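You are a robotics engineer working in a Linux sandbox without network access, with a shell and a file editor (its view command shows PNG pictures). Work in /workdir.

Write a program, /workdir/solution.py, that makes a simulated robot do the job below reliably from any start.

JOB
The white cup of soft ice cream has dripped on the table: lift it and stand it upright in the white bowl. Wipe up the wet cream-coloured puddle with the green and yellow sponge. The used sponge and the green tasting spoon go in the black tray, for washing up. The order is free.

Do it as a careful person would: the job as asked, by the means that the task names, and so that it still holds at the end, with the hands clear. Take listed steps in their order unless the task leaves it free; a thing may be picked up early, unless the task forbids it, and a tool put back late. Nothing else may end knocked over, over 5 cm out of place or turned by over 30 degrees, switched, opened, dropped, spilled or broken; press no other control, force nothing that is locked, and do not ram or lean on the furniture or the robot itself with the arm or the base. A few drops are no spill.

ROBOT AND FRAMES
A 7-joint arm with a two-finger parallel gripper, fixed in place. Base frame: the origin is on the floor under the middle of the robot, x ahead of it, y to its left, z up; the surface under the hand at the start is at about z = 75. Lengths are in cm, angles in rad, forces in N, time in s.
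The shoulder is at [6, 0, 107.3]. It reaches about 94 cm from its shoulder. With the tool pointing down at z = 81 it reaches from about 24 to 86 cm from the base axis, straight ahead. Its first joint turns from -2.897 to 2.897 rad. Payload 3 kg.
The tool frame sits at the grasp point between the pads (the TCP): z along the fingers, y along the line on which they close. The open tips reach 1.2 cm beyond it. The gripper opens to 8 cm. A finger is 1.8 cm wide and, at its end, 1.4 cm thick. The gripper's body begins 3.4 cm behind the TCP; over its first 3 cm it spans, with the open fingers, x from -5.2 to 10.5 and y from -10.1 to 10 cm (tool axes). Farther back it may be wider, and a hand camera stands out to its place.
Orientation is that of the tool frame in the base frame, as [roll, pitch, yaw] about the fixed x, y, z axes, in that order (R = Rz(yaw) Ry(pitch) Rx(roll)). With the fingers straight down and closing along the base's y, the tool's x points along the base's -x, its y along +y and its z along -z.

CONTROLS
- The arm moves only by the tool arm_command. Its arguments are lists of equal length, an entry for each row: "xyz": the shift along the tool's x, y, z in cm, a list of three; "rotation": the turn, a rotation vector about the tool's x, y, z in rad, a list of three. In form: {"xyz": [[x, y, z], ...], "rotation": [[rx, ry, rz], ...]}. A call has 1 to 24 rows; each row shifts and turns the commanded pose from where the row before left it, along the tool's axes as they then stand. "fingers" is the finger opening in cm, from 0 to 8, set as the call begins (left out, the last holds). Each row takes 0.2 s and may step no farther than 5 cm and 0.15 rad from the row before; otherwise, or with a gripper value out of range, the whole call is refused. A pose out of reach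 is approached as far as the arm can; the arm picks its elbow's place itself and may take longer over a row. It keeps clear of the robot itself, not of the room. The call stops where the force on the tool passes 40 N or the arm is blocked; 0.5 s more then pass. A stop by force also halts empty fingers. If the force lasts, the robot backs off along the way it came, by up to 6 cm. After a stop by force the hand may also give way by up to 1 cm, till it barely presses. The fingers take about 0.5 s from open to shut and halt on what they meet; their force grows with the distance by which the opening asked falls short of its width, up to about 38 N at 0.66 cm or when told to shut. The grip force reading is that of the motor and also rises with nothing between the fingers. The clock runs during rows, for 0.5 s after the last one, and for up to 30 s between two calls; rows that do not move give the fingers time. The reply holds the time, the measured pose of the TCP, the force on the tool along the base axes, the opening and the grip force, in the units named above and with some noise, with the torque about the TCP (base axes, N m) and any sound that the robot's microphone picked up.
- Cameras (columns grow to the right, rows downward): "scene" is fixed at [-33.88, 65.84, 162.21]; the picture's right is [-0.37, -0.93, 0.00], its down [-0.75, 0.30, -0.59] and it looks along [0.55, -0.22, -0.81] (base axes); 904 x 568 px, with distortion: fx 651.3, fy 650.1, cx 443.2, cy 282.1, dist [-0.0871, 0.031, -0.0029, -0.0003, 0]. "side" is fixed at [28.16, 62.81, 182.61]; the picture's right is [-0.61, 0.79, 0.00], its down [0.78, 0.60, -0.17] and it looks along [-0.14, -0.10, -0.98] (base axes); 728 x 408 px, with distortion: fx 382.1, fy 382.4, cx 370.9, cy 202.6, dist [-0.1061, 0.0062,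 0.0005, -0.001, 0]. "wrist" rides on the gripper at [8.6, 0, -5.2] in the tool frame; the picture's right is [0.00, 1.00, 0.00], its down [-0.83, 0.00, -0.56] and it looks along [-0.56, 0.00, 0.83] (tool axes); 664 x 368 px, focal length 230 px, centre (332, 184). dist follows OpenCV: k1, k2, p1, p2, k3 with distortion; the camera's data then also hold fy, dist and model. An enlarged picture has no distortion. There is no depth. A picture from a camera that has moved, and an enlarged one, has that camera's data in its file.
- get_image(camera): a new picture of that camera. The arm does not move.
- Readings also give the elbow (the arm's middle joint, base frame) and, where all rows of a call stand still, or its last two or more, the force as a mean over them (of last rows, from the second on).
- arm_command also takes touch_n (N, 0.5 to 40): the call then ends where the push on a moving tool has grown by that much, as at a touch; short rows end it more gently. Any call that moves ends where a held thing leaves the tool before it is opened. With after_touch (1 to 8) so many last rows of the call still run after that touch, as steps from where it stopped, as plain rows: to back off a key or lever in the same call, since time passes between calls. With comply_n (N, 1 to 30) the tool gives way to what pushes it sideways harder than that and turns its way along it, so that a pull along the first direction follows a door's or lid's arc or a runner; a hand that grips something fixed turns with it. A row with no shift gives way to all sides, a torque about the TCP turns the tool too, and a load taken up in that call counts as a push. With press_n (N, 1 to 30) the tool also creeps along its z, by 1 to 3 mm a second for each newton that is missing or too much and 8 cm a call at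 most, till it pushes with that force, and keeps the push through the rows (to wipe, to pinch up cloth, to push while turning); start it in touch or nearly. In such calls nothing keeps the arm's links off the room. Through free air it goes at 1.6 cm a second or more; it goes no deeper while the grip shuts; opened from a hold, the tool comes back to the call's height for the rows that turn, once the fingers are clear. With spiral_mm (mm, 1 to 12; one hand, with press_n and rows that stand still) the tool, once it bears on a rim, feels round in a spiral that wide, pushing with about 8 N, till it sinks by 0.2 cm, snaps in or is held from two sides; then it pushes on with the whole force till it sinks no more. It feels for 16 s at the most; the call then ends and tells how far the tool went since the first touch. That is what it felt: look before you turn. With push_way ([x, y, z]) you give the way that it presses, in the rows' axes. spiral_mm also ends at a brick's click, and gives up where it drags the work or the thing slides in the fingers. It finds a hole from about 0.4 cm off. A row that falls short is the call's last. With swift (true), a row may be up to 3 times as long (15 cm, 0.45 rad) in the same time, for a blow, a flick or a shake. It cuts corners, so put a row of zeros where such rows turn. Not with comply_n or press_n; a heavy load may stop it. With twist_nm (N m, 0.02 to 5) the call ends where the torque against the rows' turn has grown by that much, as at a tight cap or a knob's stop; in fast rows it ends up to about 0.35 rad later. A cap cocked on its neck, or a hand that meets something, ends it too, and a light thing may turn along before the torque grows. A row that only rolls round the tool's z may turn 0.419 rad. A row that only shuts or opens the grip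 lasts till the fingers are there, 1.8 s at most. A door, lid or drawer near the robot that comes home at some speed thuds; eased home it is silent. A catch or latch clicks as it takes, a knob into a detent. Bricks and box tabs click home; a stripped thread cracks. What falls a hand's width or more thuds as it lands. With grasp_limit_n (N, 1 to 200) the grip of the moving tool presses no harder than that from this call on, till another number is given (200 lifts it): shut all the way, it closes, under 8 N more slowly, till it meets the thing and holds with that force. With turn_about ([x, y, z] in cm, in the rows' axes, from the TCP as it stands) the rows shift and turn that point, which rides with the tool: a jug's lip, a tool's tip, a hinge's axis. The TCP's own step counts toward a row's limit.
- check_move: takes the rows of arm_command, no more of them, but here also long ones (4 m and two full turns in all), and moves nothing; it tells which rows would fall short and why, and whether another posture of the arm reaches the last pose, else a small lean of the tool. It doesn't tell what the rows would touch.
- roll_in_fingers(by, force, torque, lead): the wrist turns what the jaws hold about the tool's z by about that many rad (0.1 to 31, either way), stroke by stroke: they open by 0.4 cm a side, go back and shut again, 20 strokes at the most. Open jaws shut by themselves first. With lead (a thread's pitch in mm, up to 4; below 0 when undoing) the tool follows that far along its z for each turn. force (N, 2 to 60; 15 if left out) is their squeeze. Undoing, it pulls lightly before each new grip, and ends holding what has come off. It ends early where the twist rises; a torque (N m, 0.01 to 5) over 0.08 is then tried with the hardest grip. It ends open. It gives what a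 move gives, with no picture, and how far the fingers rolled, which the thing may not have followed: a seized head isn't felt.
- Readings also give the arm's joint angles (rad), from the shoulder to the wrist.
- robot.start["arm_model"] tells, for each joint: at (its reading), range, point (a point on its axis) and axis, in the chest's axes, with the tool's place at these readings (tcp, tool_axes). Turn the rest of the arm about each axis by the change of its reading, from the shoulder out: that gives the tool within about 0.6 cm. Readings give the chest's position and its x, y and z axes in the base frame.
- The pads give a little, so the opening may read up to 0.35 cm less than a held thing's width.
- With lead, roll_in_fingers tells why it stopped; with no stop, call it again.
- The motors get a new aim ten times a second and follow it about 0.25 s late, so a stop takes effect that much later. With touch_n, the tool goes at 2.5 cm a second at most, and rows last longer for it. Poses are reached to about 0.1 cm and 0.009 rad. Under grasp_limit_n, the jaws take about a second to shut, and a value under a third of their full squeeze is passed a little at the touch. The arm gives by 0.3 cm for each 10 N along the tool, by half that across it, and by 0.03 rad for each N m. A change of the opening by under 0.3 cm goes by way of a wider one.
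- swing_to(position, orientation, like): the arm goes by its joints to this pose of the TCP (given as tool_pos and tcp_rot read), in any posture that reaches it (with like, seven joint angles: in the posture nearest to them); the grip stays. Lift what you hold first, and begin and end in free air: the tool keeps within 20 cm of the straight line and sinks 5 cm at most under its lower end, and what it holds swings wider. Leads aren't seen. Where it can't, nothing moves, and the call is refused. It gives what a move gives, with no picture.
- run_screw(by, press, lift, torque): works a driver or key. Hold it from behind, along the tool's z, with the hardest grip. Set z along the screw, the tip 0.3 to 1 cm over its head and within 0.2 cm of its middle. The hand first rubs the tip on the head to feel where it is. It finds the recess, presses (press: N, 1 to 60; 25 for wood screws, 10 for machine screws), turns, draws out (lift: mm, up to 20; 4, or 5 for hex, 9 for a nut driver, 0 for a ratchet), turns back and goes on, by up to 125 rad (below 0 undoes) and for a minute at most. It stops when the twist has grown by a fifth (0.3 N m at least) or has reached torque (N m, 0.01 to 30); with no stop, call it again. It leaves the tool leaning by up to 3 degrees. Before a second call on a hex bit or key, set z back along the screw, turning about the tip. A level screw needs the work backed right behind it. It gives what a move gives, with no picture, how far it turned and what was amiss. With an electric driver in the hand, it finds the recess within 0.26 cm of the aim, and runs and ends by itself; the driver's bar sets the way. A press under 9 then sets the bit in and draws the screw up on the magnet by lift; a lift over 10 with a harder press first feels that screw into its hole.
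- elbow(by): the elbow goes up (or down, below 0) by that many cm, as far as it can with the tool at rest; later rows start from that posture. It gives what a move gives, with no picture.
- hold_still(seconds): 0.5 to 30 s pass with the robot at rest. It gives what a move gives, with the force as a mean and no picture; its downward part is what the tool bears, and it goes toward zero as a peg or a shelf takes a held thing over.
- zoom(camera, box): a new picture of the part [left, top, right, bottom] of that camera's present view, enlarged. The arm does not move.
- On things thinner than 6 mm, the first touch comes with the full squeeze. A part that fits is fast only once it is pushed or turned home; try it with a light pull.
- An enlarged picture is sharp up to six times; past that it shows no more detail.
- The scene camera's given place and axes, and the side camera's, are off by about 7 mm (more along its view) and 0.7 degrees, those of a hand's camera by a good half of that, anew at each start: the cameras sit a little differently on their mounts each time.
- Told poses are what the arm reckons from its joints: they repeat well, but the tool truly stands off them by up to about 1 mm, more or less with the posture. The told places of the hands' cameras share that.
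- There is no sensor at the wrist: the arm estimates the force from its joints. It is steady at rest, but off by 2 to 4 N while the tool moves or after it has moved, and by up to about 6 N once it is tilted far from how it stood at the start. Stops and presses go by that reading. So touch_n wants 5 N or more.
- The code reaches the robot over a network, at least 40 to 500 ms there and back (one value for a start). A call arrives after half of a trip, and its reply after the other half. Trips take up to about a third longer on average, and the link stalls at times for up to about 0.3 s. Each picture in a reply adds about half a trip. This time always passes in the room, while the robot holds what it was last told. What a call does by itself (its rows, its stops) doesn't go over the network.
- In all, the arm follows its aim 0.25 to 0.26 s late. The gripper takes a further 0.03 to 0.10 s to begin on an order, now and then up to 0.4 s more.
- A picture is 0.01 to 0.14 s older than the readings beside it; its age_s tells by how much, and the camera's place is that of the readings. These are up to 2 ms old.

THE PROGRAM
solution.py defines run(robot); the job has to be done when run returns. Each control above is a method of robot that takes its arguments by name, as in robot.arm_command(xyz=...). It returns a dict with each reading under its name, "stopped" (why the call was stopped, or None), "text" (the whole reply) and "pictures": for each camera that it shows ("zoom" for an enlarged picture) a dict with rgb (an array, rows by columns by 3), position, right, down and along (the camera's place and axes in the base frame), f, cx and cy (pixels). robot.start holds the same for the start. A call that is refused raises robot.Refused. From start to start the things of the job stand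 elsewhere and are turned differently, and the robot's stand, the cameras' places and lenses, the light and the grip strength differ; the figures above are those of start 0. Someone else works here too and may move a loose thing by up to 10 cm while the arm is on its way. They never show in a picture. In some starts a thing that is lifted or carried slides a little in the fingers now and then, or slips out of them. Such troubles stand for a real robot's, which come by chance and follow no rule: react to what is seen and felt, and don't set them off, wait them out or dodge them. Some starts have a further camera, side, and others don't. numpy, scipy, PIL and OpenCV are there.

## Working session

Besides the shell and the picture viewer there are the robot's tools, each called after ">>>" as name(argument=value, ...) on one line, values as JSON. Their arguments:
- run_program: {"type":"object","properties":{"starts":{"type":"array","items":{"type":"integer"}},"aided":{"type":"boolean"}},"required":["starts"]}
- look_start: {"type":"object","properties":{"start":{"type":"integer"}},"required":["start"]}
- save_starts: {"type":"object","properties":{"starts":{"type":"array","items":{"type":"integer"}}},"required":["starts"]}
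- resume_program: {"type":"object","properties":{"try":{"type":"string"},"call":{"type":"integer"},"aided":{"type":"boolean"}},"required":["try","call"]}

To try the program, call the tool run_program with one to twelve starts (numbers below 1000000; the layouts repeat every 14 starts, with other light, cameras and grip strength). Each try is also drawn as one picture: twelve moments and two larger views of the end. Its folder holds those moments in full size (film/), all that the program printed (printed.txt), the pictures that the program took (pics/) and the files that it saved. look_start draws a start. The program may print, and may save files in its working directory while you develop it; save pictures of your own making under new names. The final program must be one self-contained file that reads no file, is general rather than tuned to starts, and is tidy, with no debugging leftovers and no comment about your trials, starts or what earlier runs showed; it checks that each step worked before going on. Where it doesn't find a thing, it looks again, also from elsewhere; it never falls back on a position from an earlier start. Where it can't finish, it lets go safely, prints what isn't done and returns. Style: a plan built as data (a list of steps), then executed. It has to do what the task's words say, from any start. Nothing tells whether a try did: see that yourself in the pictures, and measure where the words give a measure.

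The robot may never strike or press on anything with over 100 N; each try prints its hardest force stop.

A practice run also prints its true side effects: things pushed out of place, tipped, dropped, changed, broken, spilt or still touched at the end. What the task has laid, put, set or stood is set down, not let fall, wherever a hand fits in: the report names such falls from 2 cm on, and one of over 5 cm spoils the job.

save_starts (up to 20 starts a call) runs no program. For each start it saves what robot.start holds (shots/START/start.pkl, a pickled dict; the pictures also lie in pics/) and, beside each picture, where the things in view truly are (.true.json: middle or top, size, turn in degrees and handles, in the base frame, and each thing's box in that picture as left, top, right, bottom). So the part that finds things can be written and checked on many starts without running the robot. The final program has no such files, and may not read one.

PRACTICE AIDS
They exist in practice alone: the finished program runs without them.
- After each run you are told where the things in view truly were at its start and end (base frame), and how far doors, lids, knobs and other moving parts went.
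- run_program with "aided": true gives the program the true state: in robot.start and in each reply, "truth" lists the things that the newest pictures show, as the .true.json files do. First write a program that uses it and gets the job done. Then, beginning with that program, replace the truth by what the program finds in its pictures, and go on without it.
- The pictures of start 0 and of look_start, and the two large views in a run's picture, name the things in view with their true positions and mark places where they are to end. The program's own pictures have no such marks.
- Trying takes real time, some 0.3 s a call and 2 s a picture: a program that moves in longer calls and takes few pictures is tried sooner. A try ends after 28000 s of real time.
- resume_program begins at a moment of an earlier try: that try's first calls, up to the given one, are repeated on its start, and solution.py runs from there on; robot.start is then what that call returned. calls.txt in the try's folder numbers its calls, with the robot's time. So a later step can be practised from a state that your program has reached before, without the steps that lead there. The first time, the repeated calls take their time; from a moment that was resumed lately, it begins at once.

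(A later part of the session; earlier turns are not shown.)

```bash
cd /workdir && sed -n 1,520p solution.py
```

```text
"""Stand the ice cream cup in the bowl, wipe up the puddle, and put sponge and spoon in the tray.

Lengths are in cm, angles in rad, forces in N, all in the robot's base frame.
"""
from contextlib import suppress
from dataclasses import dataclass
from functools import cached_property
from itertools import combinations, islice, product
from typing import Callable

import cv2
import numpy as np
from scipy.optimize import least_squares
from scipy.spatial.transform import Rotation

# The things of the job. Heights count from a thing's foot.
TABLE_HEIGHT = 75.0
CUP_RADIUS, CUP_RIM, CUP_TOP = 3.55, 7.35, 10.8
BOWL_RADIUS, BOWL_RIM, BOWL_FLOOR = 5.5, 4.5, 0.7
SPONGE_SIZE = (9.0, 6.0, 3.2)
SPOON_SIZE = (10.8, 2.5, 0.5)
TRAY_SIZE, TRAY_WALL, TRAY_FLOOR = (25.0, 16.0, 1.6), 1.3, 0.4

# The hand, along its own z from the TCP.
TIP, PALM, WIDEST = 1.2, -3.4, 8.0
CAMERA = np.array([8.6, 0.0, -5.2])

# How the job is done.
HOVER, WIPING_FORCE, ATTEMPTS, ROUNDS = 10.0, 6.0, 3, 4
CARRYING_HEIGHTS = (4.7, 6.2, 9.0, 13.0)
LEEWAY = 0.07    # by how much a joint may pass its planned limit once the arm is under way
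SURVEY = [  # the camera's side of the hand, the hand's tilt, its distance short of the things and its height
    (np.pi, 0.0, 12, 33), (-2.2, 0.0, 14, 25), (-1.2, 0.0, 8, 28), (-1.0, 0.85, 2, 20), (0.0, 0.55, 4, 37)]

NEARBY = 20.0    # a search of less reach than this is a close, exact look
PIXEL_MIDDLE = 0.5
UP = np.array([0.0, 0.0, 1.0])


def turn(vector):
    return Rotation.from_rotvec(vector).as_matrix()


def heading(angle):
    """The level unit vector at this angle."""
    return np.array([np.cos(angle), np.sin(angle), 0.0])


def wrapped(angle):
    return (angle + np.pi) % (2 * np.pi) - np.pi


def apart(a, b):
    """The distance of two points in plan."""
    return float(np.hypot(a[0] - b[0], a[1] - b[1]))


def ramp(value, low, high):
    """-1 below low, +1 above high."""
    return np.clip(2 * (value - low) / (high - low) - 1, -1, 1).astype(np.float32)


def block(*spans):
    """Points that fill a box given by its spans along x, y and z."""
    return np.array(list(product(*(np.linspace(a, b, int(abs(b - a) / 1.7) + 2) for a, b in spans))))


def slab(size):
    """Points that fill a box of this size standing on the origin."""
    return block((-size[0] / 2, size[0] / 2), (-size[1] / 2, size[1] / 2), (0, size[2]))


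def rings(*outline):
    """Points on a round body given by its radius at several heights."""
    return np.array([radius * heading(angle) + z * UP for radius, z in outline for angle in np.arange(0, 6.28, 0.3)])


class Setback(Exception):
    """A step didn't go as meant."""


@dataclass
class Pose:
    at: np.ndarray
    axes: np.ndarray

    @staticmethod
    def upright(at, yaw):
        return Pose(at, turn(UP * yaw))

    def __matmul__(self, inner):
        return Pose(self.outward(inner.at), self.axes @ inner.axes)

    @property
    def yaw(self):
        return np.arctan2(self.axes[1, 0], self.axes[0, 0])

    @property
    def inverse(self):
        return Pose(-self.at @ self.axes, self.axes.T)

    def outward(self, points):
        """Points of this pose's own frame, in the frame around it."""
        return self.at + points @ self.axes.T

    def moved(self, shift):
        return Pose(self.at + shift, self.axes)

    def raised(self, height):
        return self.moved(height * UP)

    def at_least(self, z):
        return self.raised(max(z - self.at[2], 0))

    def near(self, goal, distance, angle):
        return len(self.way_to(goal, distance, angle)) == 1

    def way_to(self, goal, step, turn_step):
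        """Evenly spaced poses on the straight way to the goal."""
        twist = Rotation.from_matrix(goal.axes @ self.axes.T).as_rotvec()
        count = max(1, int(np.ceil(max(np.linalg.norm(goal.at - self.at) / step, np.linalg.norm(twist) / turn_step))))
        return [Pose(self.at + (goal.at - self.at) * k / count, turn(twist * k / count) @ self.axes)
                for k in range(1, count + 1)]


class View:
    """A picture with its camera; `fix` is the camera's measured offset on its mount (turn, shift)."""

    def __init__(self, picture, fix=np.zeros(6), hidden=()):
        self.picture, self.fix, self.hidden = picture, fix, hidden
        self.rgb = picture["rgb"]
        told = np.column_stack([picture["right"], picture["down"], picture["along"]])
        self.axes = Rotation.from_matrix(told).as_matrix() @ turn(fix[:3])
        self.place = picture["position"] + told @ fix[3:]
        self.focal = np.array([picture["f"], picture.get("fy", picture["f"])])
        self.centre = np.array([picture["cx"], picture["cy"]])
        self.dist = np.asarray(picture.get("dist", np.zeros(5)), float)

    def pixels(self, points):
        """Where points of the base frame show; far outside the picture if they don't."""
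        local = (points - self.place) @ self.axes
        depth = np.maximum(local[..., 2], 1e-3)
        x, y = local[..., 0] / depth, local[..., 1] / depth
        r2 = x * x + y * y
        if self.dist.any():
            k1, k2, p1, p2, k3 = self.dist
            radial = np.where(r2 < 2.0, 1 + r2 * (k1 + r2 * (k2 + r2 * k3)), 10.0)
            x, y = (x * radial + 2 * p1 * x * y + p2 * (r2 + 2 * x * x),
                    y * radial + 2 * p2 * x * y + p1 * (r2 + 2 * y * y))
        return np.clip(np.stack([x, y], -1) * self.focal + self.centre - PIXEL_MIDDLE, -1e4, 1e4)

    def on_level(self, pixels, z):
        """The points at height z that these pixels show."""
        flat = (np.asarray(pixels, float).reshape(-1, 1, 2) + PIXEL_MIDDLE - self.centre) / self.focal
        if self.dist.any():
            flat = cv2.undistortPoints(flat, np.eye(3), self.dist)
        rays = np.insert(flat[:, 0], 2, 1.0, axis=1) @ self.axes.T
        return self.place + rays * ((z - self.place[2]) / rays[:, 2:])

    @cached_property
    def clear(self):
        """Mask of the pixels that the hand's own parts don't cover."""
        mask = np.ones(self.rgb.shape[:2], np.uint8)
        for corners in self.hidden:
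            cv2.fillConvexPoly(mask, cv2.convexHull(self.pixels(corners).astype(np.int32)), 0)
        return mask

    @cached_property
    def tones(self):
        """Red, green and blue as shares of the table's own grey, which takes out exposure and colour cast."""
        rgb = cv2.GaussianBlur(self.rgb.astype(np.float32), (0, 0), 0.8)
        below = self.on_level(self.centre if self.axes[2, 2] < -0.3 else self.centre * 0, TABLE_HEIGHT)[0]
        plan, seen = self.sample(rgb, Grid(below, 35, 0.35).at(TABLE_HEIGHT))
        green = plan[..., 1]
        striped = seen & (cv2.morphologyEx(green, cv2.MORPH_GRADIENT, np.ones((7, 7), np.uint8)) > 0.25 * green)
        pixels = plan[striped] if striped.sum() > 200 else rgb.reshape(-1, 3)
        grey = pixels.mean(1)
        low, high = np.percentile(grey, [45, 75])
        return cv2.split(rgb / np.maximum(np.median(pixels[(grey >= low) & (grey <= high)], 0), 1))

    @cached_property
    def warmth(self):
        red, green, blue = self.tones
        return ((red + green) / 2 - blue) / (green + 0.05)

    @cached_property
    def cream(self):
        """From -1 to 1, like the masks below; a burnt-out pixel may be cream."""
        light = ramp(self.tones[1], 0.55, 0.75)
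        cream = np.minimum.reduce([ramp(self.warmth, 0.07, 0.12), ramp(-self.warmth, -0.45, -0.3), -self.green, light])
        return np.where(self.rgb[..., 1] > 246, np.maximum(cream, 0.2), cream).astype(np.float32)

    @cached_property
    def green(self):
        red, green, blue = self.tones
        washed_out = np.clip(self.rgb[..., 1] / 25 - 9, 0, 1)
        return ramp((1 + 1.5 * washed_out) * (green - np.maximum(red, blue)) / (green + 0.1), 0.04, 0.16)

    @cached_property
    def green_or_yellow(self):
        _, green, blue = self.tones
        return np.maximum(self.green, ramp((green - blue) / (green + 0.1), 0.14, 0.26))

    @cached_property
    def white(self):
        plain = cv2.morphologyEx(self.tones[1], cv2.MORPH_OPEN, np.ones((5, 5), np.uint8))
        return np.minimum(ramp(plain + 3 * self.warmth, 1.03, 1.2), ramp(-self.warmth, -0.15, -0.1))

    @cached_property
    def white_or_cream(self):
        return np.maximum(self.white, self.cream)

    @cached_property
    def dark(self):
        return ramp(-self.tones[1], -0.9, -0.35)

    @cached_property
    def black(self):
        """Dark, or without pattern where there is a sheen; undecided at green or yellow things that lie on top."""
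        tone = self.tones[1]
        rough = cv2.blur(cv2.morphologyEx(tone, cv2.MORPH_GRADIENT, np.ones((3, 3), np.uint8)), (5, 5))
        sheen = np.minimum(ramp(-rough, -0.1, -0.06), ramp(-tone, -1.1, -0.95))
        coloured = cv2.dilate(self.green_or_yellow, np.ones((7, 7), np.uint8))
        return np.maximum(ramp(-tone, -0.8, -0.6), sheen) * (1 - coloured) / 2

    def sample(self, image, points):
        """The image's values at a 2-d array of points, and whether each point is in sight."""
        at = self.pixels(points).astype(np.float32)
        seen = cv2.remap(self.clear, at, None, cv2.INTER_NEAREST) > 0
        return cv2.remap(image, at, None, cv2.INTER_LINEAR, borderMode=cv2.BORDER_REPLICATE), seen

    def share_in_sight(self, at, reach, z):
        """The share of a level square around a place that is in sight."""
        return self.sample(self.clear, Grid(at, reach, reach / 4).at(z))[1].mean()


class Grid:
    """A square of the table's plan, as an image with x along the columns and y along the rows."""

    def __init__(self, middle, reach, step):
        self.step = step
        self.corner = np.asarray(middle[:2], float) - reach
        ticks = np.arange(int(2 * reach / step) + 1) * step
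        self.xy = np.stack(np.meshgrid(ticks, ticks), -1) + self.corner

    def at(self, z):
        return np.insert(self.xy, 2, z, axis=2)

    def place(self, cells):
        return self.corner + np.asarray(cells, float) * self.step


def grain_of(view, middle, table):
    """The direction, in the table's plane, that crosses the stripes of its pattern."""
    grey, seen = view.sample(cv2.cvtColor(view.rgb, cv2.COLOR_RGB2GRAY), Grid(middle, 30, 0.2).at(table))
    dy, dx = np.gradient(cv2.GaussianBlur(grey.astype(np.float32), (0, 0), 1.5))
    doubled = ((dx + 1j * dy) ** 2)[seen]
    mean = doubled.sum()
    for width in (0.8, 0.3, 0.2):
        mean = doubled[np.abs(np.angle(doubled * np.conj(mean))) < width].sum()
    return np.array([np.cos(np.angle(mean) / 2), np.sin(np.angle(mean) / 2), 0.0])


def stripe_matches(views, middle, table, across, search):
    """Pixels of two views that lie on the same stripe: (first view, second view, pixels, pixels) by pair."""
    step, half = 0.06, 60
    reach = int(search / step)
    along = np.cross(across, UP)
    ticks = np.arange(-42, 42, step)
    lanes = np.arange(-48, 48, 0.25).reshape(-1, 16)
    origin = np.r_[middle[:2], table]
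    points = origin + lanes.reshape(-1, 1, 1) * along + ticks[:, None] * across
    profiles = []
    for view in views:
        grey, seen = view.sample(cv2.cvtColor(view.rgb, cv2.COLOR_RGB2GRAY).astype(np.float32), points)
        profiles.append((np.median(grey.reshape(*lanes.shape, -1), axis=1), seen.reshape(*lanes.shape, -1).all(1)))
    links = []
    for i, j in combinations(range(len(views)), 2):
        (first, first_seen), (second, second_seen), pairs = profiles[i], profiles[j], []
        for lane, k in product(range(len(lanes)), range(half + reach, len(ticks) - half - reach, 2 * half)):
            wide = slice(k - half - reach, k + half + reach)
            if not (first_seen[lane, wide].all() and second_seen[lane, wide].all()):
                continue
            score = cv2.matchTemplate(second[lane, wide], first[lane, k - half:k + half], cv2.TM_CCOEFF_NORMED).ravel()
            best = score.argmax()
            if score[best] > 0.85 and 0 < best < 2 * reach:
                left, peak, right = score[best - 1:best + 2]
                shift = best - reach + 0.5 * (left - right) / (left + right - 2 * peak - 1e-9)
                point = origin + lanes[lane].mean() * along + ticks[k] * across
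                pairs.append([point, point + shift * step * across])
        if len(pairs) >= 5:
            pairs = np.array(pairs)
            links.append((i, j, views[i].pixels(pairs[:, 0]), views[j].pixels(pairs[:, 1])))
    return links


def calibrate(views, middle, table):
    """Fit the hand camera's offset and the table's height so that all views agree on the table's stripes.

    Returns the offset, the height and the number of matches that agree with them.
    """
    spread = np.array([0.01, 0.01, 0.01, 0.5, 0.5, 0.5, 1.0])
    across = grain_of(views[-1], middle, table)

    def refit(x):
        return [View(view.picture, x[:6], view.hidden) for view in views]

    def gaps(x):
        now, z = refit(x), table + x[6]
        return np.concatenate([[]] + [(now[i].on_level(a, z) - now[j].on_level(b, z)) @ across for i, j, a, b in links])

    def misfit(x):
        gap = gaps(x) / 0.08
        softened = np.sign(gap) * np.sqrt(np.log1p(gap * gap))
        return np.r_[softened * np.sqrt(60 / max(len(gap), 60)), x / spread]

    x = np.zeros(7)
    for search in (2.0, 0.5):
        links = stripe_matches(refit(x), middle, table + x[6], across, search)
        x = least_squares(misfit, x, x_scale=spread, max_nfev=40).x
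        if abs(x[6]) < 1.2:
            spread[6] = 0.03    # the pictures bear the told height out, and can't better it
    return x[:6], table + x[6], int(np.sum(np.abs(gaps(x)) < 0.12))


@dataclass
class Thing:
    """Where a thing is: the middle of its foot and the way it points."""
    at: np.ndarray
    yaw: float = 0.0
    radius: float = 0.0
    points: np.ndarray = None

    @property
    def pose(self):
        return Pose.upright(self.at, self.yaw)


def evidence(views, mask, grid, z):
    """A mask's mean over the views that see each cell of the plan at height z; 0 where none does."""
    total, count = 0, 0
    for view in views:
        values, seen = view.sample(getattr(view, mask), grid.at(z))
        total, count = total + values * seen, count + seen
    return (total / np.maximum(count, 1)).astype(np.float32)


def disc(radius, grid):
    size = 2 * int(round(radius / grid.step)) + 1
    return cv2.getStructuringElement(cv2.MORPH_ELLIPSE, (size, size))


def local(points, at, yaw):
    """Points in plan, along and across a thing."""
    offset = np.asarray(points)[..., :2] - at[:2]
    return offset @ heading(yaw)[:2], offset @ heading(yaw + np.pi / 2)[:2]


def outside(points, at, yaw, size):
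    """How far points lie outside a box in plan; with no yaw, outside a disc."""
    along, across = np.abs(local(points, at, yaw or 0.0))
    if yaw is None:
        return np.hypot(along, across) - size[0] / 2
    return np.maximum(along - size[0] / 2, across - size[1] / 2)


def fit_outline(plan, grid, size, margin, yaw=None, depth=np.inf):
    """For each cell, how well a box or disc there is filled, to this depth from its edge, and has a clear margin."""
    cells = Grid((0, 0), grid.step * int((np.hypot(*size[:2]) / 2 + margin[1]) / grid.step + 1), grid.step).xy
    out = outside(cells, np.zeros(2), yaw, size)
    inside, around = (out < 0) & (out > -depth), (out > margin[0]) & (out < margin[1])
    kernel = inside / inside.sum() - around / around.sum()
    return cv2.filter2D(plan, -1, kernel.astype(np.float32) / 2, borderType=cv2.BORDER_CONSTANT)


def peaks(score, grid, least, most=4, gap=4.0):
    """The places of a score's highest separate peaks."""
    score = score.copy()
    for _ in range(most):
        _, best, _, cell = cv2.minMaxLoc(score)
        if best < least:
            return
        yield grid.place(cell)
        cv2.circle(score, cell, int(gap / grid.step), -1, -1)


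def blobs(mask, grid):
    """The points in plan of each connected part of a mask, largest first."""
    count, labels, stats, _ = cv2.connectedComponentsWithStats(mask.astype(np.uint8))
    order = sorted(range(1, count), key=lambda k: -stats[k, cv2.CC_STAT_AREA])
    return [grid.xy[labels == k] for k in order[:12]]


def polar(view, image, middle, z, radii, angles):
    rays = np.stack([np.cos(angles), np.sin(angles), 0 * angles], -1)
    return view.sample(image, np.r_[middle[:2], z] + rays[:, None] * radii[:, None])


def fit_rim(view, middle, z, radius, thin, slack=0.2):
    """A level rim near a guess: a light ring with a dark gap inside it if thin, or else a light disc's edge.

    Returns its middle, its radius and the share of the circle in sight along which it shows.
    """
    angles, step = np.linspace(0, 2 * np.pi, 90, endpoint=False), 0.025
    image = view.tones[1] + 2 * view.warmth * (not thin)
    for reach, play in ((1.0, slack), (0.25, 0.1), (0.08, 0.04)):
        radii = radius + np.arange(-100, 101) * step
        light, seen = polar(view, image, middle, z, radii, angles)
        light = cv2.GaussianBlur(light, (0, 0), sigmaX=2, sigmaY=0.1)
        inner, outer = np.roll(light, 9 if thin else 5, 1), np.roll(light, -9 if thin else -5, 1)
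        edge = (np.clip(light - inner, -0.1, 0.25) + np.clip(light - outer, -0.1, 0.15)) if thin else inner - outer
        edge = np.tanh(edge / 0.3) * seen
        shifts = np.linspace(-reach, reach, 17)
        tries = np.array(list(product(shifts, shifts, np.linspace(-play, play, 7))))
        columns = 100 + np.rint(tries @ [np.cos(angles), np.sin(angles), 1 + 0 * angles] / step).astype(int)
        best = edge[np.arange(len(angles)), columns].sum(1).argmax()
        middle, radius = middle[:2] + tries[best, :2], radius + tries[best, 2]
    light, seen = polar(view, image, middle, z, radius + np.linspace(-0.35, 0.35, 15), angles)
    steps = light[:, 4:9] - light[:, :5] if thin else light[:, 3:8] - light[:, 7:12]
    lasting = np.min([np.roll(steps, k, 0) for k in range(-2, 3)], 0)    # specks and stripes don't follow the circle
    shows = lasting.max(1) > 0.03 if thin else (lasting.max(1) > 0.02) & (light[:, :4].min(1) > 0.9)
    return middle, radius, np.sum(shows & seen.all(1)) / max(seen.all(1).sum(), 0.55 * len(angles))


def find_cup(views, near, reach, table):
    """The cup of ice cream: a cream disc inside a thin white rim. Its yaw is the side where the swirl juts out."""
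    grid = Grid(near, reach + 6, 0.3)
    score = fit_outline(evidence(views, "cream", grid, table + CUP_RIM + 0.9), grid, (5.4, 5.4), (1.2, 2.4))
    found = []
    for guess in peaks(score, grid, 0.25):
        view = steepest(views, guess, table + CUP_RIM)
        middle, radius, share = fit_rim(view, guess, table + CUP_RIM, CUP_RADIUS, thin=True)
        if share > (0.55 if reach < NEARBY else 0.2):
            found.append((share, Thing(np.r_[middle, table], swirl_side(view, middle, table + CUP_RIM), radius)))
    return max(found, key=lambda pair: pair[0])[1] if found else None


def swirl_side(view, middle, z):
    """The direction in which the ice cream covers the rim and the dark gap inside it, seen from above."""
    angles = np.linspace(0, 2 * np.pi, 72, endpoint=False)
    light, _ = polar(view, view.tones[1], middle, z, CUP_RADIUS + np.linspace(-0.45, 0.3, 16), angles)
    warmth, _ = polar(view, view.warmth, middle, z, CUP_RADIUS + np.linspace(-0.05, 0.3, 8), angles)
    covered = light.min(1) + 4 * warmth.mean(1)
    return angles[np.argmax(sum(np.roll(covered, k) for k in range(-2, 3)))]


def steepest(views, at, z):
    """The view that has this place in sight from most nearly straight above."""
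    def merit(view):
        ray = view.place - np.r_[at[:2], z]
        return ray[2] / np.linalg.norm(ray) + 2 * view.share_in_sight(at, 4, z)
    return max(views, key=merit)


def find_bowl(views, near, reach, table):
    """The bowl: a light disc with a round edge of the bowl's size, or a thin ring where the cup shades its inside."""
    grid = Grid(near, reach + 8, 0.3)
    width = 2 * BOWL_RADIUS - 0.6
    score = fit_outline(evidence(views, "white_or_cream", grid, table + BOWL_RIM), grid, (width, width), (0.7, 2.0))
    found = []
    for guess, thin in product([near[:2], *peaks(score, grid, 0.3)], (False, True)):
        middle, radius, share = fit_rim(steepest(views, guess, table), guess, table + BOWL_RIM, BOWL_RADIUS, thin)
        if share > 0.55 and abs(radius - BOWL_RADIUS) < 0.25:
            found.append((share - 0.2 * thin, Thing(np.r_[middle, table], 0.0, radius)))
    return max(found, key=lambda pair: pair[0])[1] if found else None


def find_tray(views, near, reach, table):
    """The tray: a black box of the tray's size, whose rim shows against the table on a long and a short side."""
    size, middle, yaws = np.subtract(TRAY_SIZE, 0.3), near[:2], np.radians(np.arange(0, 180, 4))
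    for span, step, filling in ((reach, 0.3, 0.7), (1.2, 0.12, 0.0)):
        grid = Grid(middle, span + 16, step)
        black, dark = (evidence(views, mask, grid, table + TRAY_SIZE[2] - 0.2) for mask in ("black", "dark"))
        black = cv2.morphologyEx(black, cv2.MORPH_OPEN, disc(1.0, grid))
        scores = np.array([fit_outline(dark, grid, size, (0.1, 0.9), yaw, 0.7)
                           + (filling and filling * fit_outline(black, grid, size, (0.3, 2.5), yaw)) for yaw in yaws])
        off = np.linalg.norm(grid.xy - middle, axis=2) / span
        best, row, column = np.unravel_index(np.argmax(scores - 0.02 * off - (off > 1)), scores.shape)
        middle, yaw = grid.xy[row, column], yaws[best]
        yaws = yaw + np.radians(np.arange(-3, 4))
    out = outside(grid.xy, middle, yaw, size)
    long_side = np.abs(local(grid.xy, middle, yaw)[1]) > size[1] / 2 - 0.8
    edges = [dark[side & (out < 0) & (out > -0.7)].mean() - dark[side & (out > 0.1) & (out < 0.9)].mean()
             for side in (long_side, ~long_side)]
    in_sight, filled = np.mean(np.abs(black[out < -0.5]) > 0.2), black[out < -0.5].mean()
    return Thing(np.r_[middle, table], yaw) if min(edges) > 0.12 and filled > max(0.8 * in_sight, 0.25) else None


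def box_of(points):
    """The middle, length, width and yaw of the smallest box around points in plan."""
    middle, (length, width), degrees = cv2.minAreaRect(points.astype(np.float32))
    if length < width:
        length, width, degrees = width, length, degrees + 90
    return np.array(middle, float), length, width, np.radians(degrees)


def find_sponge(views, near, reach, table):
    """The sponge: a block that is green or yellow from its foot to its top; it looks larger if it lies aslant."""
    grid = Grid(near, reach + 7, 0.1 if reach < NEARBY else 0.2)
    foot, top = (evidence(views, "green_or_yellow", grid, table + z) for z in (0.3, SPONGE_SIZE[2] - 0.1))
    solid = (top > 0) & (foot >= 0)
    for points in blobs(cv2.morphologyEx(solid.astype(np.uint8), cv2.MORPH_OPEN, disc(1.4, grid)), grid):
        middle, length, width, yaw = box_of(points)
        filled = len(points) * grid.step ** 2 / (length * width + 1e-6)
        if -1.2 < length - SPONGE_SIZE[0] < 2.3 and -1.0 < width - SPONGE_SIZE[1] < 2.3 and filled > 0.8:
            return Thing(np.r_[middle, table], yaw)
    return None


def find_spoon(views, near, reach, table):
    """The green spoon: straight, with a thin handle and a wider head, to which its yaw points."""
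    grid = Grid(near, reach + 7, 0.08 if reach < NEARBY else 0.15)
    green = (evidence(views, "green", grid, table + 0.35) > 0).astype(np.uint8)
    green &= 1 - cv2.dilate(cv2.erode(green, disc(1.9, grid)), disc(2.3, grid))
    for points in blobs(cv2.morphologyEx(green, cv2.MORPH_CLOSE, disc(0.4, grid)), grid):
        if len(points) * grid.step ** 2 < 5:
            break
        axis = np.linalg.eigh(np.cov(points.T))[1][:, 1]
        along, across = local(points, points.mean(0), np.arctan2(axis[1], axis[0]))
        low, high = along.min(), along.max()
```

```bash
cd /workdir && sed -n 520,960p solution.py
```

```text
        low, high = along.min(), along.max()
        ends = [np.ptp(across[along < low + 3]), np.ptp(across[along > high - 3])]
        if abs(high - low - SPOON_SIZE[0]) < 1.3 and np.ptp(across) < 3.4 and min(ends) < 0.72 * max(ends):
            axis, middle = axis * np.sign(ends[1] - ends[0]), points.mean(0) + axis * (low + high) / 2
            return Thing(np.r_[middle, table], np.arctan2(axis[1], axis[0]))
    return None


def patch(points, table):
    """A flat thing that covers these points in plan."""
    middle, radius = cv2.minEnclosingCircle(points.astype(np.float32))
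    return Thing(np.r_[middle, table], 0.0, radius, points)


def find_puddle(views, near, reach, table):
    """The puddle: the largest solid cream patch that lies flat on the table; a dry stain is small and patchy."""
    grid = Grid(near, reach + 6, 0.15)
    cream = (evidence(views, "cream", grid, table + 0.1) > 0.25).astype(np.uint8)
    outlines, _ = cv2.findContours(cream, cv2.RETR_EXTERNAL, cv2.CHAIN_APPROX_NONE)
    cv2.drawContours(cream, outlines, -1, 1, -1)
    for points in blobs(cv2.morphologyEx(cream, cv2.MORPH_OPEN, disc(0.6, grid)), grid):
        puddle = patch(points, table)
        if len(points) * grid.step ** 2 > 14 and puddle.radius < 8:
            return puddle
    return None


def find_film(view, puddle):
    """The points of the puddle's place that still have its tint."""
    grid = Grid(puddle.at, puddle.radius + 3, 0.15)
    warmth, seen = view.sample(view.warmth, grid.at(puddle.at[2]))
    inside = np.linalg.norm(grid.xy - puddle.at[:2], axis=2) < puddle.radius + 0.3
    if seen[inside].mean() < 0.9:
        raise Setback("the puddle's place is out of sight")
    tinted = (cv2.medianBlur(warmth, 5) - np.median(warmth[seen & ~inside]) > 0.022) & inside & seen
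    return grid.xy[cv2.morphologyEx(tinted.astype(np.uint8), cv2.MORPH_OPEN, disc(0.5, grid)) > 0]


def find_others(views, near, reach, table, known):
    """Other light things that stand as high as cups do."""
    grid = Grid(near, reach, 0.3)
    white = evidence(views, "white", grid, table + 6.5)
    for thing in known:
        white[np.linalg.norm(grid.xy - thing.at[:2], axis=2) < thing.radius + 1.5] = -1
    round_patch = disc(CUP_RADIUS, grid).astype(np.float32)
    score = cv2.filter2D((white > 0.2).astype(np.float32), -1, round_patch / round_patch.sum())
    return [Thing(np.r_[at, table], 0.0, CUP_RADIUS + 0.5) for at in peaks(score, grid, 0.25, most=12, gap=6.5)]


def hand_axes(side, tilt=0.0, towards=None):
    """The hand with its camera on this side and its fingers tilted from straight down, by default to that side."""
    down = np.column_stack([heading(side), np.cross(-UP, heading(side)), -UP])
    return turn(np.cross(heading(side if towards is None else towards), UP) * tilt) @ down


def fingers(opening):
    """The corners of each finger in the tool's frame."""
    outline = ((0, TIP), (1.4, TIP), (0, PALM), (2.7, PALM))
    return [np.array([[x, side * (opening / 2 + y), z] for x in (-1, 1) for y, z in outline]) for side in (-1, 1)]


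HAND_BODY = np.vstack([block((-5.2, 5.2), (-10.2, 10.2), (PALM - 5, PALM)),
                       block((5.2, 11), (-3, 3), (PALM - 4, PALM))])


@dataclass
class Obstacle:
    """An upright box with rounded corners: half its straight sides, the corners' radius and its top's z."""
    at: np.ndarray
    yaw: float
    half: tuple
    radius: float
    top: float

    def distance(self, points):
        along, across = np.abs(local(points, self.at, self.yaw))
        beside = np.hypot(np.maximum(along - self.half[0], 0), np.maximum(across - self.half[1], 0)) - self.radius
        above = points[:, 2] - self.top
        return np.hypot(np.maximum(beside, 0), np.maximum(above, 0)) + np.minimum(np.maximum(beside, above), 0)


class Arm:
    """The arm's kinematics, to choose postures and to foresee how it follows a path."""

    def __init__(self, start):
        model, chest = start["arm_model"], np.array(start["chest position"])
        self.zero, self.ranges = np.array(model["at"]), np.array(model["range"])
        self.limits = self.ranges + [0.1, -0.1]    # what plans keep to
        self.limits[2] = -1.1, 1.1    # the elbow stays up
        self.limits[3, 0] = 0.58    # and short of stretched
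        self.limits[6] += [0.08, -0.08]    # the last joint's course is the least sure
        self.points, self.axes = np.array(model["point"]) + chest, np.array(model["axis"])
        self.axes /= np.linalg.norm(self.axes, axis=1, keepdims=True)
        tool_axes = Rotation.from_matrix(np.transpose(model["tool_axes"])).as_matrix()
        self.tool = Pose(np.array(model["tcp"]) + chest, tool_axes)
        self.shoulder = self.points[0]

    def bearing(self, at):
        return np.arctan2(at[1] - self.shoulder[1], at[0] - self.shoulder[0])

    def forward(self, joints):
        """The tool's pose, and each joint's point and axis."""
        axes, shift, points, directions = np.eye(3), np.zeros(3), [], []
        for point, axis, own in zip(self.points, self.axes, turn(self.axes * (joints - self.zero)[:, None])):
            points.append(axes @ point + shift)
            directions.append(axes @ axis)
            shift, axes = shift + axes @ (point - own @ point), axes @ own
        return Pose(axes @ self.tool.at + shift, axes @ self.tool.axes), np.array(points), np.array(directions)

    def solve(self, goal, joints, elbow_up=False, rounds=8):
        """The joints nearest to the given ones that bring the tool to the goal, or None."""
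        bounds = self.limits if elbow_up else self.ranges
        for _ in range(rounds):
            pose, points, directions = self.forward(joints)
            error = np.r_[(goal.at - pose.at) / 30, Rotation.from_matrix(goal.axes @ pose.axes.T).as_rotvec()]
            if np.abs(error).max() < 1e-3:
                return joints
            jacobian = np.vstack([np.cross(directions, pose.at - points).T / 30, directions.T])
            jacobian[:, 2] *= not elbow_up
            change = jacobian.T @ np.linalg.solve(jacobian @ jacobian.T + 1e-4 * np.eye(6), error)
            joints = np.clip(joints + change * min(1, 0.4 / np.abs(change).max()), *bounds.T)
        return None

    def posture(self, goal):
        """Joints with the elbow up that bring the tool to the goal, or None."""
        bearing = self.bearing(goal.at)
        side = np.arctan2(goal.axes[0, 1], -goal.axes[1, 1])
        sideways = goal.axes[:, 2] @ heading(bearing + np.pi / 2)
        for roll in (1.5 * sideways, 3.0 * sideways):
            last = wrapped(bearing + np.pi - side - roll / 2 - self.limits[6].mean()) + self.limits[6].mean()
            joints = self.solve(goal, np.array([bearing, 0.5, 0.0, 1.9, roll, 0.6, last]), elbow_up=True, rounds=25)
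            if joints is not None:
                return joints
        return None

    def follow(self, joints, path, leeway=0.0):
        """The joints along a path of poses, or None where one would pass its limit by more than the leeway."""
        pose, track = self.forward(joints)[0], []
        low, high = np.minimum(self.limits[:, 0], joints) - leeway, np.maximum(self.limits[:, 1], joints) + leeway
        for goal in path:
            for pose in pose.way_to(goal, 3.0, 0.15):
                before, joints = joints, self.solve(pose, joints)
                if joints is None or np.abs(joints - before).max() > 0.5 or np.any((joints < low) | (joints > high)):
                    return None
                track.append(joints)
        return track

    def clearance(self, track, obstacles, table, opening=WIDEST, load=()):
        """The least distance of hand, load, wrist and forearm from the obstacles, and of the wrist from the table."""
        hand, balls = [], []
        shape = np.vstack([HAND_BODY, *fingers(opening), *load])
        for joints in track:
            pose, points, _ = self.forward(joints)
            hand.append(pose.outward(shape))
            balls += [pose.outward(np.array([0, 0, -14.0])), points[6], *np.linspace(points[4], points[3], 4)]
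        hand, balls = np.vstack(hand), np.array(balls)
        return min([balls[:, 2].min() - 6.5 - table]
                   + [min(o.distance(hand).min(), o.distance(balls).min() - 6.5) for o in obstacles])


class Hand:
    """The robot's controls, in terms of poses."""

    def __init__(self, robot):
        self.robot, self.state, self.camera_fix = robot, robot.start, np.zeros(6)

    @property
    def pose(self):
        return Pose(np.array(self.state["tool_pos"]), Rotation.from_euler("xyz", self.state["tcp_rot"]).as_matrix())

    @property
    def joints(self):
        return np.array(self.state["joint angles"])

    @property
    def opening(self):
        return self.state["opening"]

    @property
    def squeeze(self):
        return self.state["finger_force"]

    def command(self, control, **arguments):
        """Returns why the arm stopped early, or None."""
        try:
            self.state = control(**arguments)
        except self.robot.Refused as refusal:
            raise Setback(str(refusal)) from refusal
        return self.state["stopped"]

    def rows(self, poses, **options):
        """Go through closely spaced poses; returns why the arm stopped early, or None."""
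        steps = [a.inverse @ b for a, b in zip([self.pose] + poses, poses)]
        for first in range(0, len(steps), 24):
            part = steps[first:first + 24]
            stopped = self.command(self.robot.arm_command, xyz=[step.at.tolist() for step in part], **options,
                                   rotation=[Rotation.from_matrix(step.axes).as_rotvec().tolist() for step in part])
            if stopped:
                return stopped
        return None

    def path(self, goals, step, turn_step=0.14):
        poses = [self.pose]
        for goal in goals:
            poses += poses[-1].way_to(goal, step, turn_step)
        return poses[1:]

    def move(self, *goals, step=3.5, turn_step=0.14, exact=False, **options):
        """Go straight from goal to goal."""
        stopped = self.rows(self.path(goals, step, turn_step), **options)
        miss = np.linalg.norm(self.pose.at - goals[-1].at)
        if stopped or miss > 2.0:
            raise Setback(stopped or "the arm fell short of its goal")
        if exact and miss > 0.15:
            self.move(goals[-1])

    def feel_down(self, z, step):
        """Creep down to this height at most; returns whether something ended it sooner."""
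        return self.rows(self.path([self.pose.raised(z - self.pose.at[2])], step), touch_n=5) is not None

    def swing(self, goal, joints):
        stopped = self.command(self.robot.swing_to, position=goal.at.tolist(), like=joints.tolist(),
                               orientation=Rotation.from_matrix(goal.axes).as_euler("xyz").tolist())
        if stopped:
            raise Setback(stopped)

    def rest(self, **options):
        self.rows([self.pose] * 4, **options)

    def grip(self, opening, force=200):
        self.rest(fingers=opening, grasp_limit_n=force)

    def look(self, camera="wrist", hidden=()):
        picture = self.robot.get_image(camera=camera)["pictures"][camera]
        if camera != "wrist":
            return View(picture, hidden=hidden)
        own = [self.pose.outward(corners * [1.2, 1, 1] + [0, 0, 0.2]) for corners in fingers(self.opening)]
        return View(picture, self.camera_fix, [*own, *hidden])


FINDERS = {"cup": find_cup, "bowl": find_bowl, "spoon": find_spoon, "sponge": find_sponge,
           "tray": find_tray, "puddle": find_puddle}
OUTLINES = {  # as obstacles: half the straight sides, the corners' radius and the height
    "cup": ((0, 0), CUP_RADIUS + 0.2, CUP_TOP), "bowl": ((0, 0), BOWL_RADIUS, BOWL_RIM + 0.1),
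    "spoon": ((4.2, 0), 1.2, 0.8), "sponge": ((4.0, 2.5), 0.5, 3.5), "tray": ((11, 6.5), 1.5, TRAY_SIZE[2])}
BODIES = {"cup": rings((2.5, 0), (3.0, 3.5), (CUP_RADIUS + 0.1, CUP_RIM), (3.4, 9.5), (2.2, CUP_TOP)),
          "spoon": slab(SPOON_SIZE), "sponge": slab(np.add(SPONGE_SIZE, 0.4))}


@dataclass(frozen=True)
class Grip:
    """The fingers' opening before the grip, the one asked for in it, its force, and the readings that show a hold."""
    opening: float
    shut: float
    force: float
    widths: tuple


GRIPS = {"cup": Grip(WIDEST, 6.1, 12, (6.25, 7.3)),    # never shut far enough to pinch the ice cream
         "spoon": Grip(3.0, 0.0, 20, (0.3, 1.9)), "sponge": Grip(WIDEST, 0.0, 15, (1.0, 5.7))}


@dataclass
class Hold:
    """A thing in the hand: its pose in the tool's frame, and where it stood."""
    name: str
    pose: Pose
    origin: Pose

    def hand_for(self, place):
        """The hand's pose that puts the thing in this place."""
        return place @ self.pose.inverse

    @property
    def body(self):
        return self.pose.outward(BODIES[self.name])


@dataclass
class Way:
    """How a held thing gets over a goal of the hand: the start and end of the crossing, and the joints at its end."""
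    goal: Pose
    ends: list
    joints: np.ndarray


class Job:
    """What is known of the table, and the ways to look and to move that all steps share."""

    def __init__(self, robot):
        self.hand, self.arm = Hand(robot), Arm(robot.start)
        self.table, self.things, self.others = TABLE_HEIGHT, {}, []
        self.middle = self.hold = self.view = self.wet = None
        self.calibrated = False

    def obstacles(self, *without):
        """All that stands on the table, but for the things named."""
        standing = [(self.things[name], OUTLINES[name]) for name in OUTLINES if name in self.things.keys() - without]
        standing += [(thing, ((0, 0), thing.radius, CUP_RIM + 0.3)) for thing in self.others]
        return [Obstacle(t.at, t.yaw, half, radius, t.at[2] + top) for t, (half, radius, top) in standing]

    def clearance(self, track, *without, hold=None, opening=WIDEST):
        if hold:
            opening = GRIPS[hold.name].widths[1]
            return self.arm.clearance(track, self.obstacles(hold.name, *without), self.table, opening, [hold.body])
        return self.arm.clearance(track, self.obstacles(*without), self.table, opening)

    def tray_margin(self, points):
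        """How far these points lie inside the tray's walls."""
        along, across = np.abs(local(points, self.things["tray"].at, self.things["tray"].yaw))
        return min(TRAY_SIZE[0] / 2 - along.max(), TRAY_SIZE[1] / 2 - across.max()) - TRAY_WALL

    def level(self, name, at):
        """The height of what a thing in this place stands on."""
        if name == "cup" and "bowl" in self.things and apart(at, self.things["bowl"].at) < 3:
            return self.table + BOWL_FLOOR
        if name in BODIES and "tray" in self.things and self.tray_margin([at]) > 0:
            return self.table + TRAY_FLOOR
        return self.table

    def rise(self, height):
        """Bring the tool straight up to at least this height over the table."""
        if self.hand.pose.at[2] < self.table + height - 0.5:
            self.hand.move(self.hand.pose.at_least(self.table + height))

    def travel(self, goal, joints):
        """Take the empty hand to a pose in free air, over whatever stands in between."""
        if self.hand.pose.near(goal, 3, 0.2):
            return self.hand.move(goal)
        for height in (0, 18, 24, 32):
            ends = [pose.at_least(self.table + height) for pose in (self.hand.pose, goal)]
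            up, down = self.arm.follow(self.hand.joints, ends[:1], np.pi), self.arm.follow(joints, ends[1:], LEEWAY)
            if not (up and down):
                continue
            track = np.linspace(up[-1], down[-1], 12)
            lowest = min(self.arm.forward(q)[0].at[2] for q in track)
            if lowest > self.table + 7 and self.clearance(track) > 3:
                self.rise(height)
                self.hand.swing(ends[1], down[-1])
                if ends[1].at[2] > goal.at[2]:
                    self.hand.move(goal)
                return
        raise Setback("no clear way for the arm")

    def way(self, hold, joints, goals, *without, leeway=0.0):
        """The lowest clear crossing to the first of these hand poses that a held thing can get down to, or None."""
        start = self.arm.forward(joints)[0]
        for goal in goals:
            for height in CARRYING_HEIGHTS:
                ends = [pose.raised(max(self.table + height - (pose @ hold.pose).at[2], 0)) for pose in (start, goal)]
                up = self.arm.follow(joints, ends[:1], np.pi)
                across = up and self.arm.follow(up[-1], ends[1:], leeway)
                down = across and self.arm.follow(across[-1], [goal], leeway)
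                if not down or self.clearance(down, *without, hold=hold) < 0.3:
                    break
                if self.clearance(across, hold=hold) > 1.2:
                    return Way(goal, ends, across[-1])
        return None

    def carry(self, goals, *without):
        """Bring the held thing over the first of these hand poses that it can get down to; returns that pose."""
        task = self.hold, self.hand.joints, list(goals), *without
        way = self.way(*task) or self.way(*task, leeway=LEEWAY)
        if not way:
            raise Setback(f"no clear way for the {self.hold.name}")
        for end in way.ends:
            if not self.hand.pose.near(end, 0.4, 0.03):
                self.lug(end)
        return way.goal

    def lug(self, *goals, step=1.5, **options):
        """Move with a load, and see that it is still there."""
        self.hand.move(*goals, step=step, turn_step=0.1, **options)
        if not self.holding():
            raise Setback(f"the {self.hold.name} slipped out")

    def holding(self):
        least, most = GRIPS[self.hold.name].widths if self.hold else (0, 0)
        return least < self.hand.opening < most and self.hand.squeeze > 3

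    def look(self):
        """A picture from the hand, less what its load covers."""
        self.view = self.hand.look(hidden=[self.hand.pose.outward(self.hold.body)] if self.hold else [])
        return self.view

    def look_down_on(self, at, height=29):
        """A picture from straight above a place, with the camera this high over the table."""
        bearing = self.arm.bearing(at)
        if self.hold:    # the place shows ahead of the load
            sides = self.hand.pose.yaw + np.array([0, 0.8, -0.8, 1.6, -1.6, 2.4, -2.4])
            eye = np.r_[at[:2], self.table + 24]
            self.carry(Pose(eye + 4 * heading(side) - hand_axes(side) @ CAMERA, hand_axes(side)) for side in sides)
            return self.look()
        for back, (offset, tilt) in product((0, 6, 12), ((-0.8, 0.6), (-1.4, 0.6), (0.0, 0.6), (-1.4, 0.0))):
            axes = hand_axes(bearing + offset, tilt)
            goal = Pose(np.r_[at[:2], self.table + height] - back * heading(bearing) - axes @ CAMERA, axes)
            joints = self.arm.posture(goal)
            if joints is not None and self.clearance([joints]) > 2.5:
                self.travel(goal, joints)
                return self.look()
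        raise Setback("no place to look from")

    def spot(self, name, views, near, reach):
        """Where these views show a thing, or None."""
        if name == "puddle" and "cup" in self.things:
            cup = self.things["cup"].pose.outward(BODIES["cup"])
            views = [View(view.picture, view.fix, [*view.hidden, cup]) for view in views]
        thing = FINDERS[name](views, near, reach, self.level(name, near) if reach < NEARBY else self.table)
        if thing:
            thing.at[2] = self.level(name, thing.at)
        return thing

    def notice_moves(self):
        """Note the new place of any thing that the last picture shows to have been moved."""
        for name, ((half, _), radius, height) in OUTLINES.items():
            known = self.things.get(name)
            if not known or (self.hold and self.hold.name == name) or apart(known.at, self.view.place) > 27:
                continue
            seen = self.spot(name, [self.view], known.at, 12)
            if seen and apart(seen.at, known.at) > 2.5:
                if self.view.share_in_sight(seen.at, 0.8 * (half + radius), self.table + height) > 0.8:
                    self.things[name] = seen

    def overviews(self):
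        """Pictures of the whole table: from the fixed cameras, then from the hand, from one place after another."""
        for camera in sorted(set(self.hand.robot.start["pictures"]) - {"wrist"}):
            yield self.hand.look(camera)
        bearing = self.arm.bearing(self.middle)
        for shift in [0] + [18 * heading(bearing + k * np.pi / 2) for k in range(4)]:
            yield self.look_down_on(self.middle + shift, 42)

    def guesses(self, name):
        """Places where a thing may be, its last one first."""
        if name in self.things:
            yield self.things[name].at
        for view in self.overviews():
            rough = self.spot(name, [view], self.middle, 45)
            if rough:
                yield rough.at

    def locate(self, name):
```

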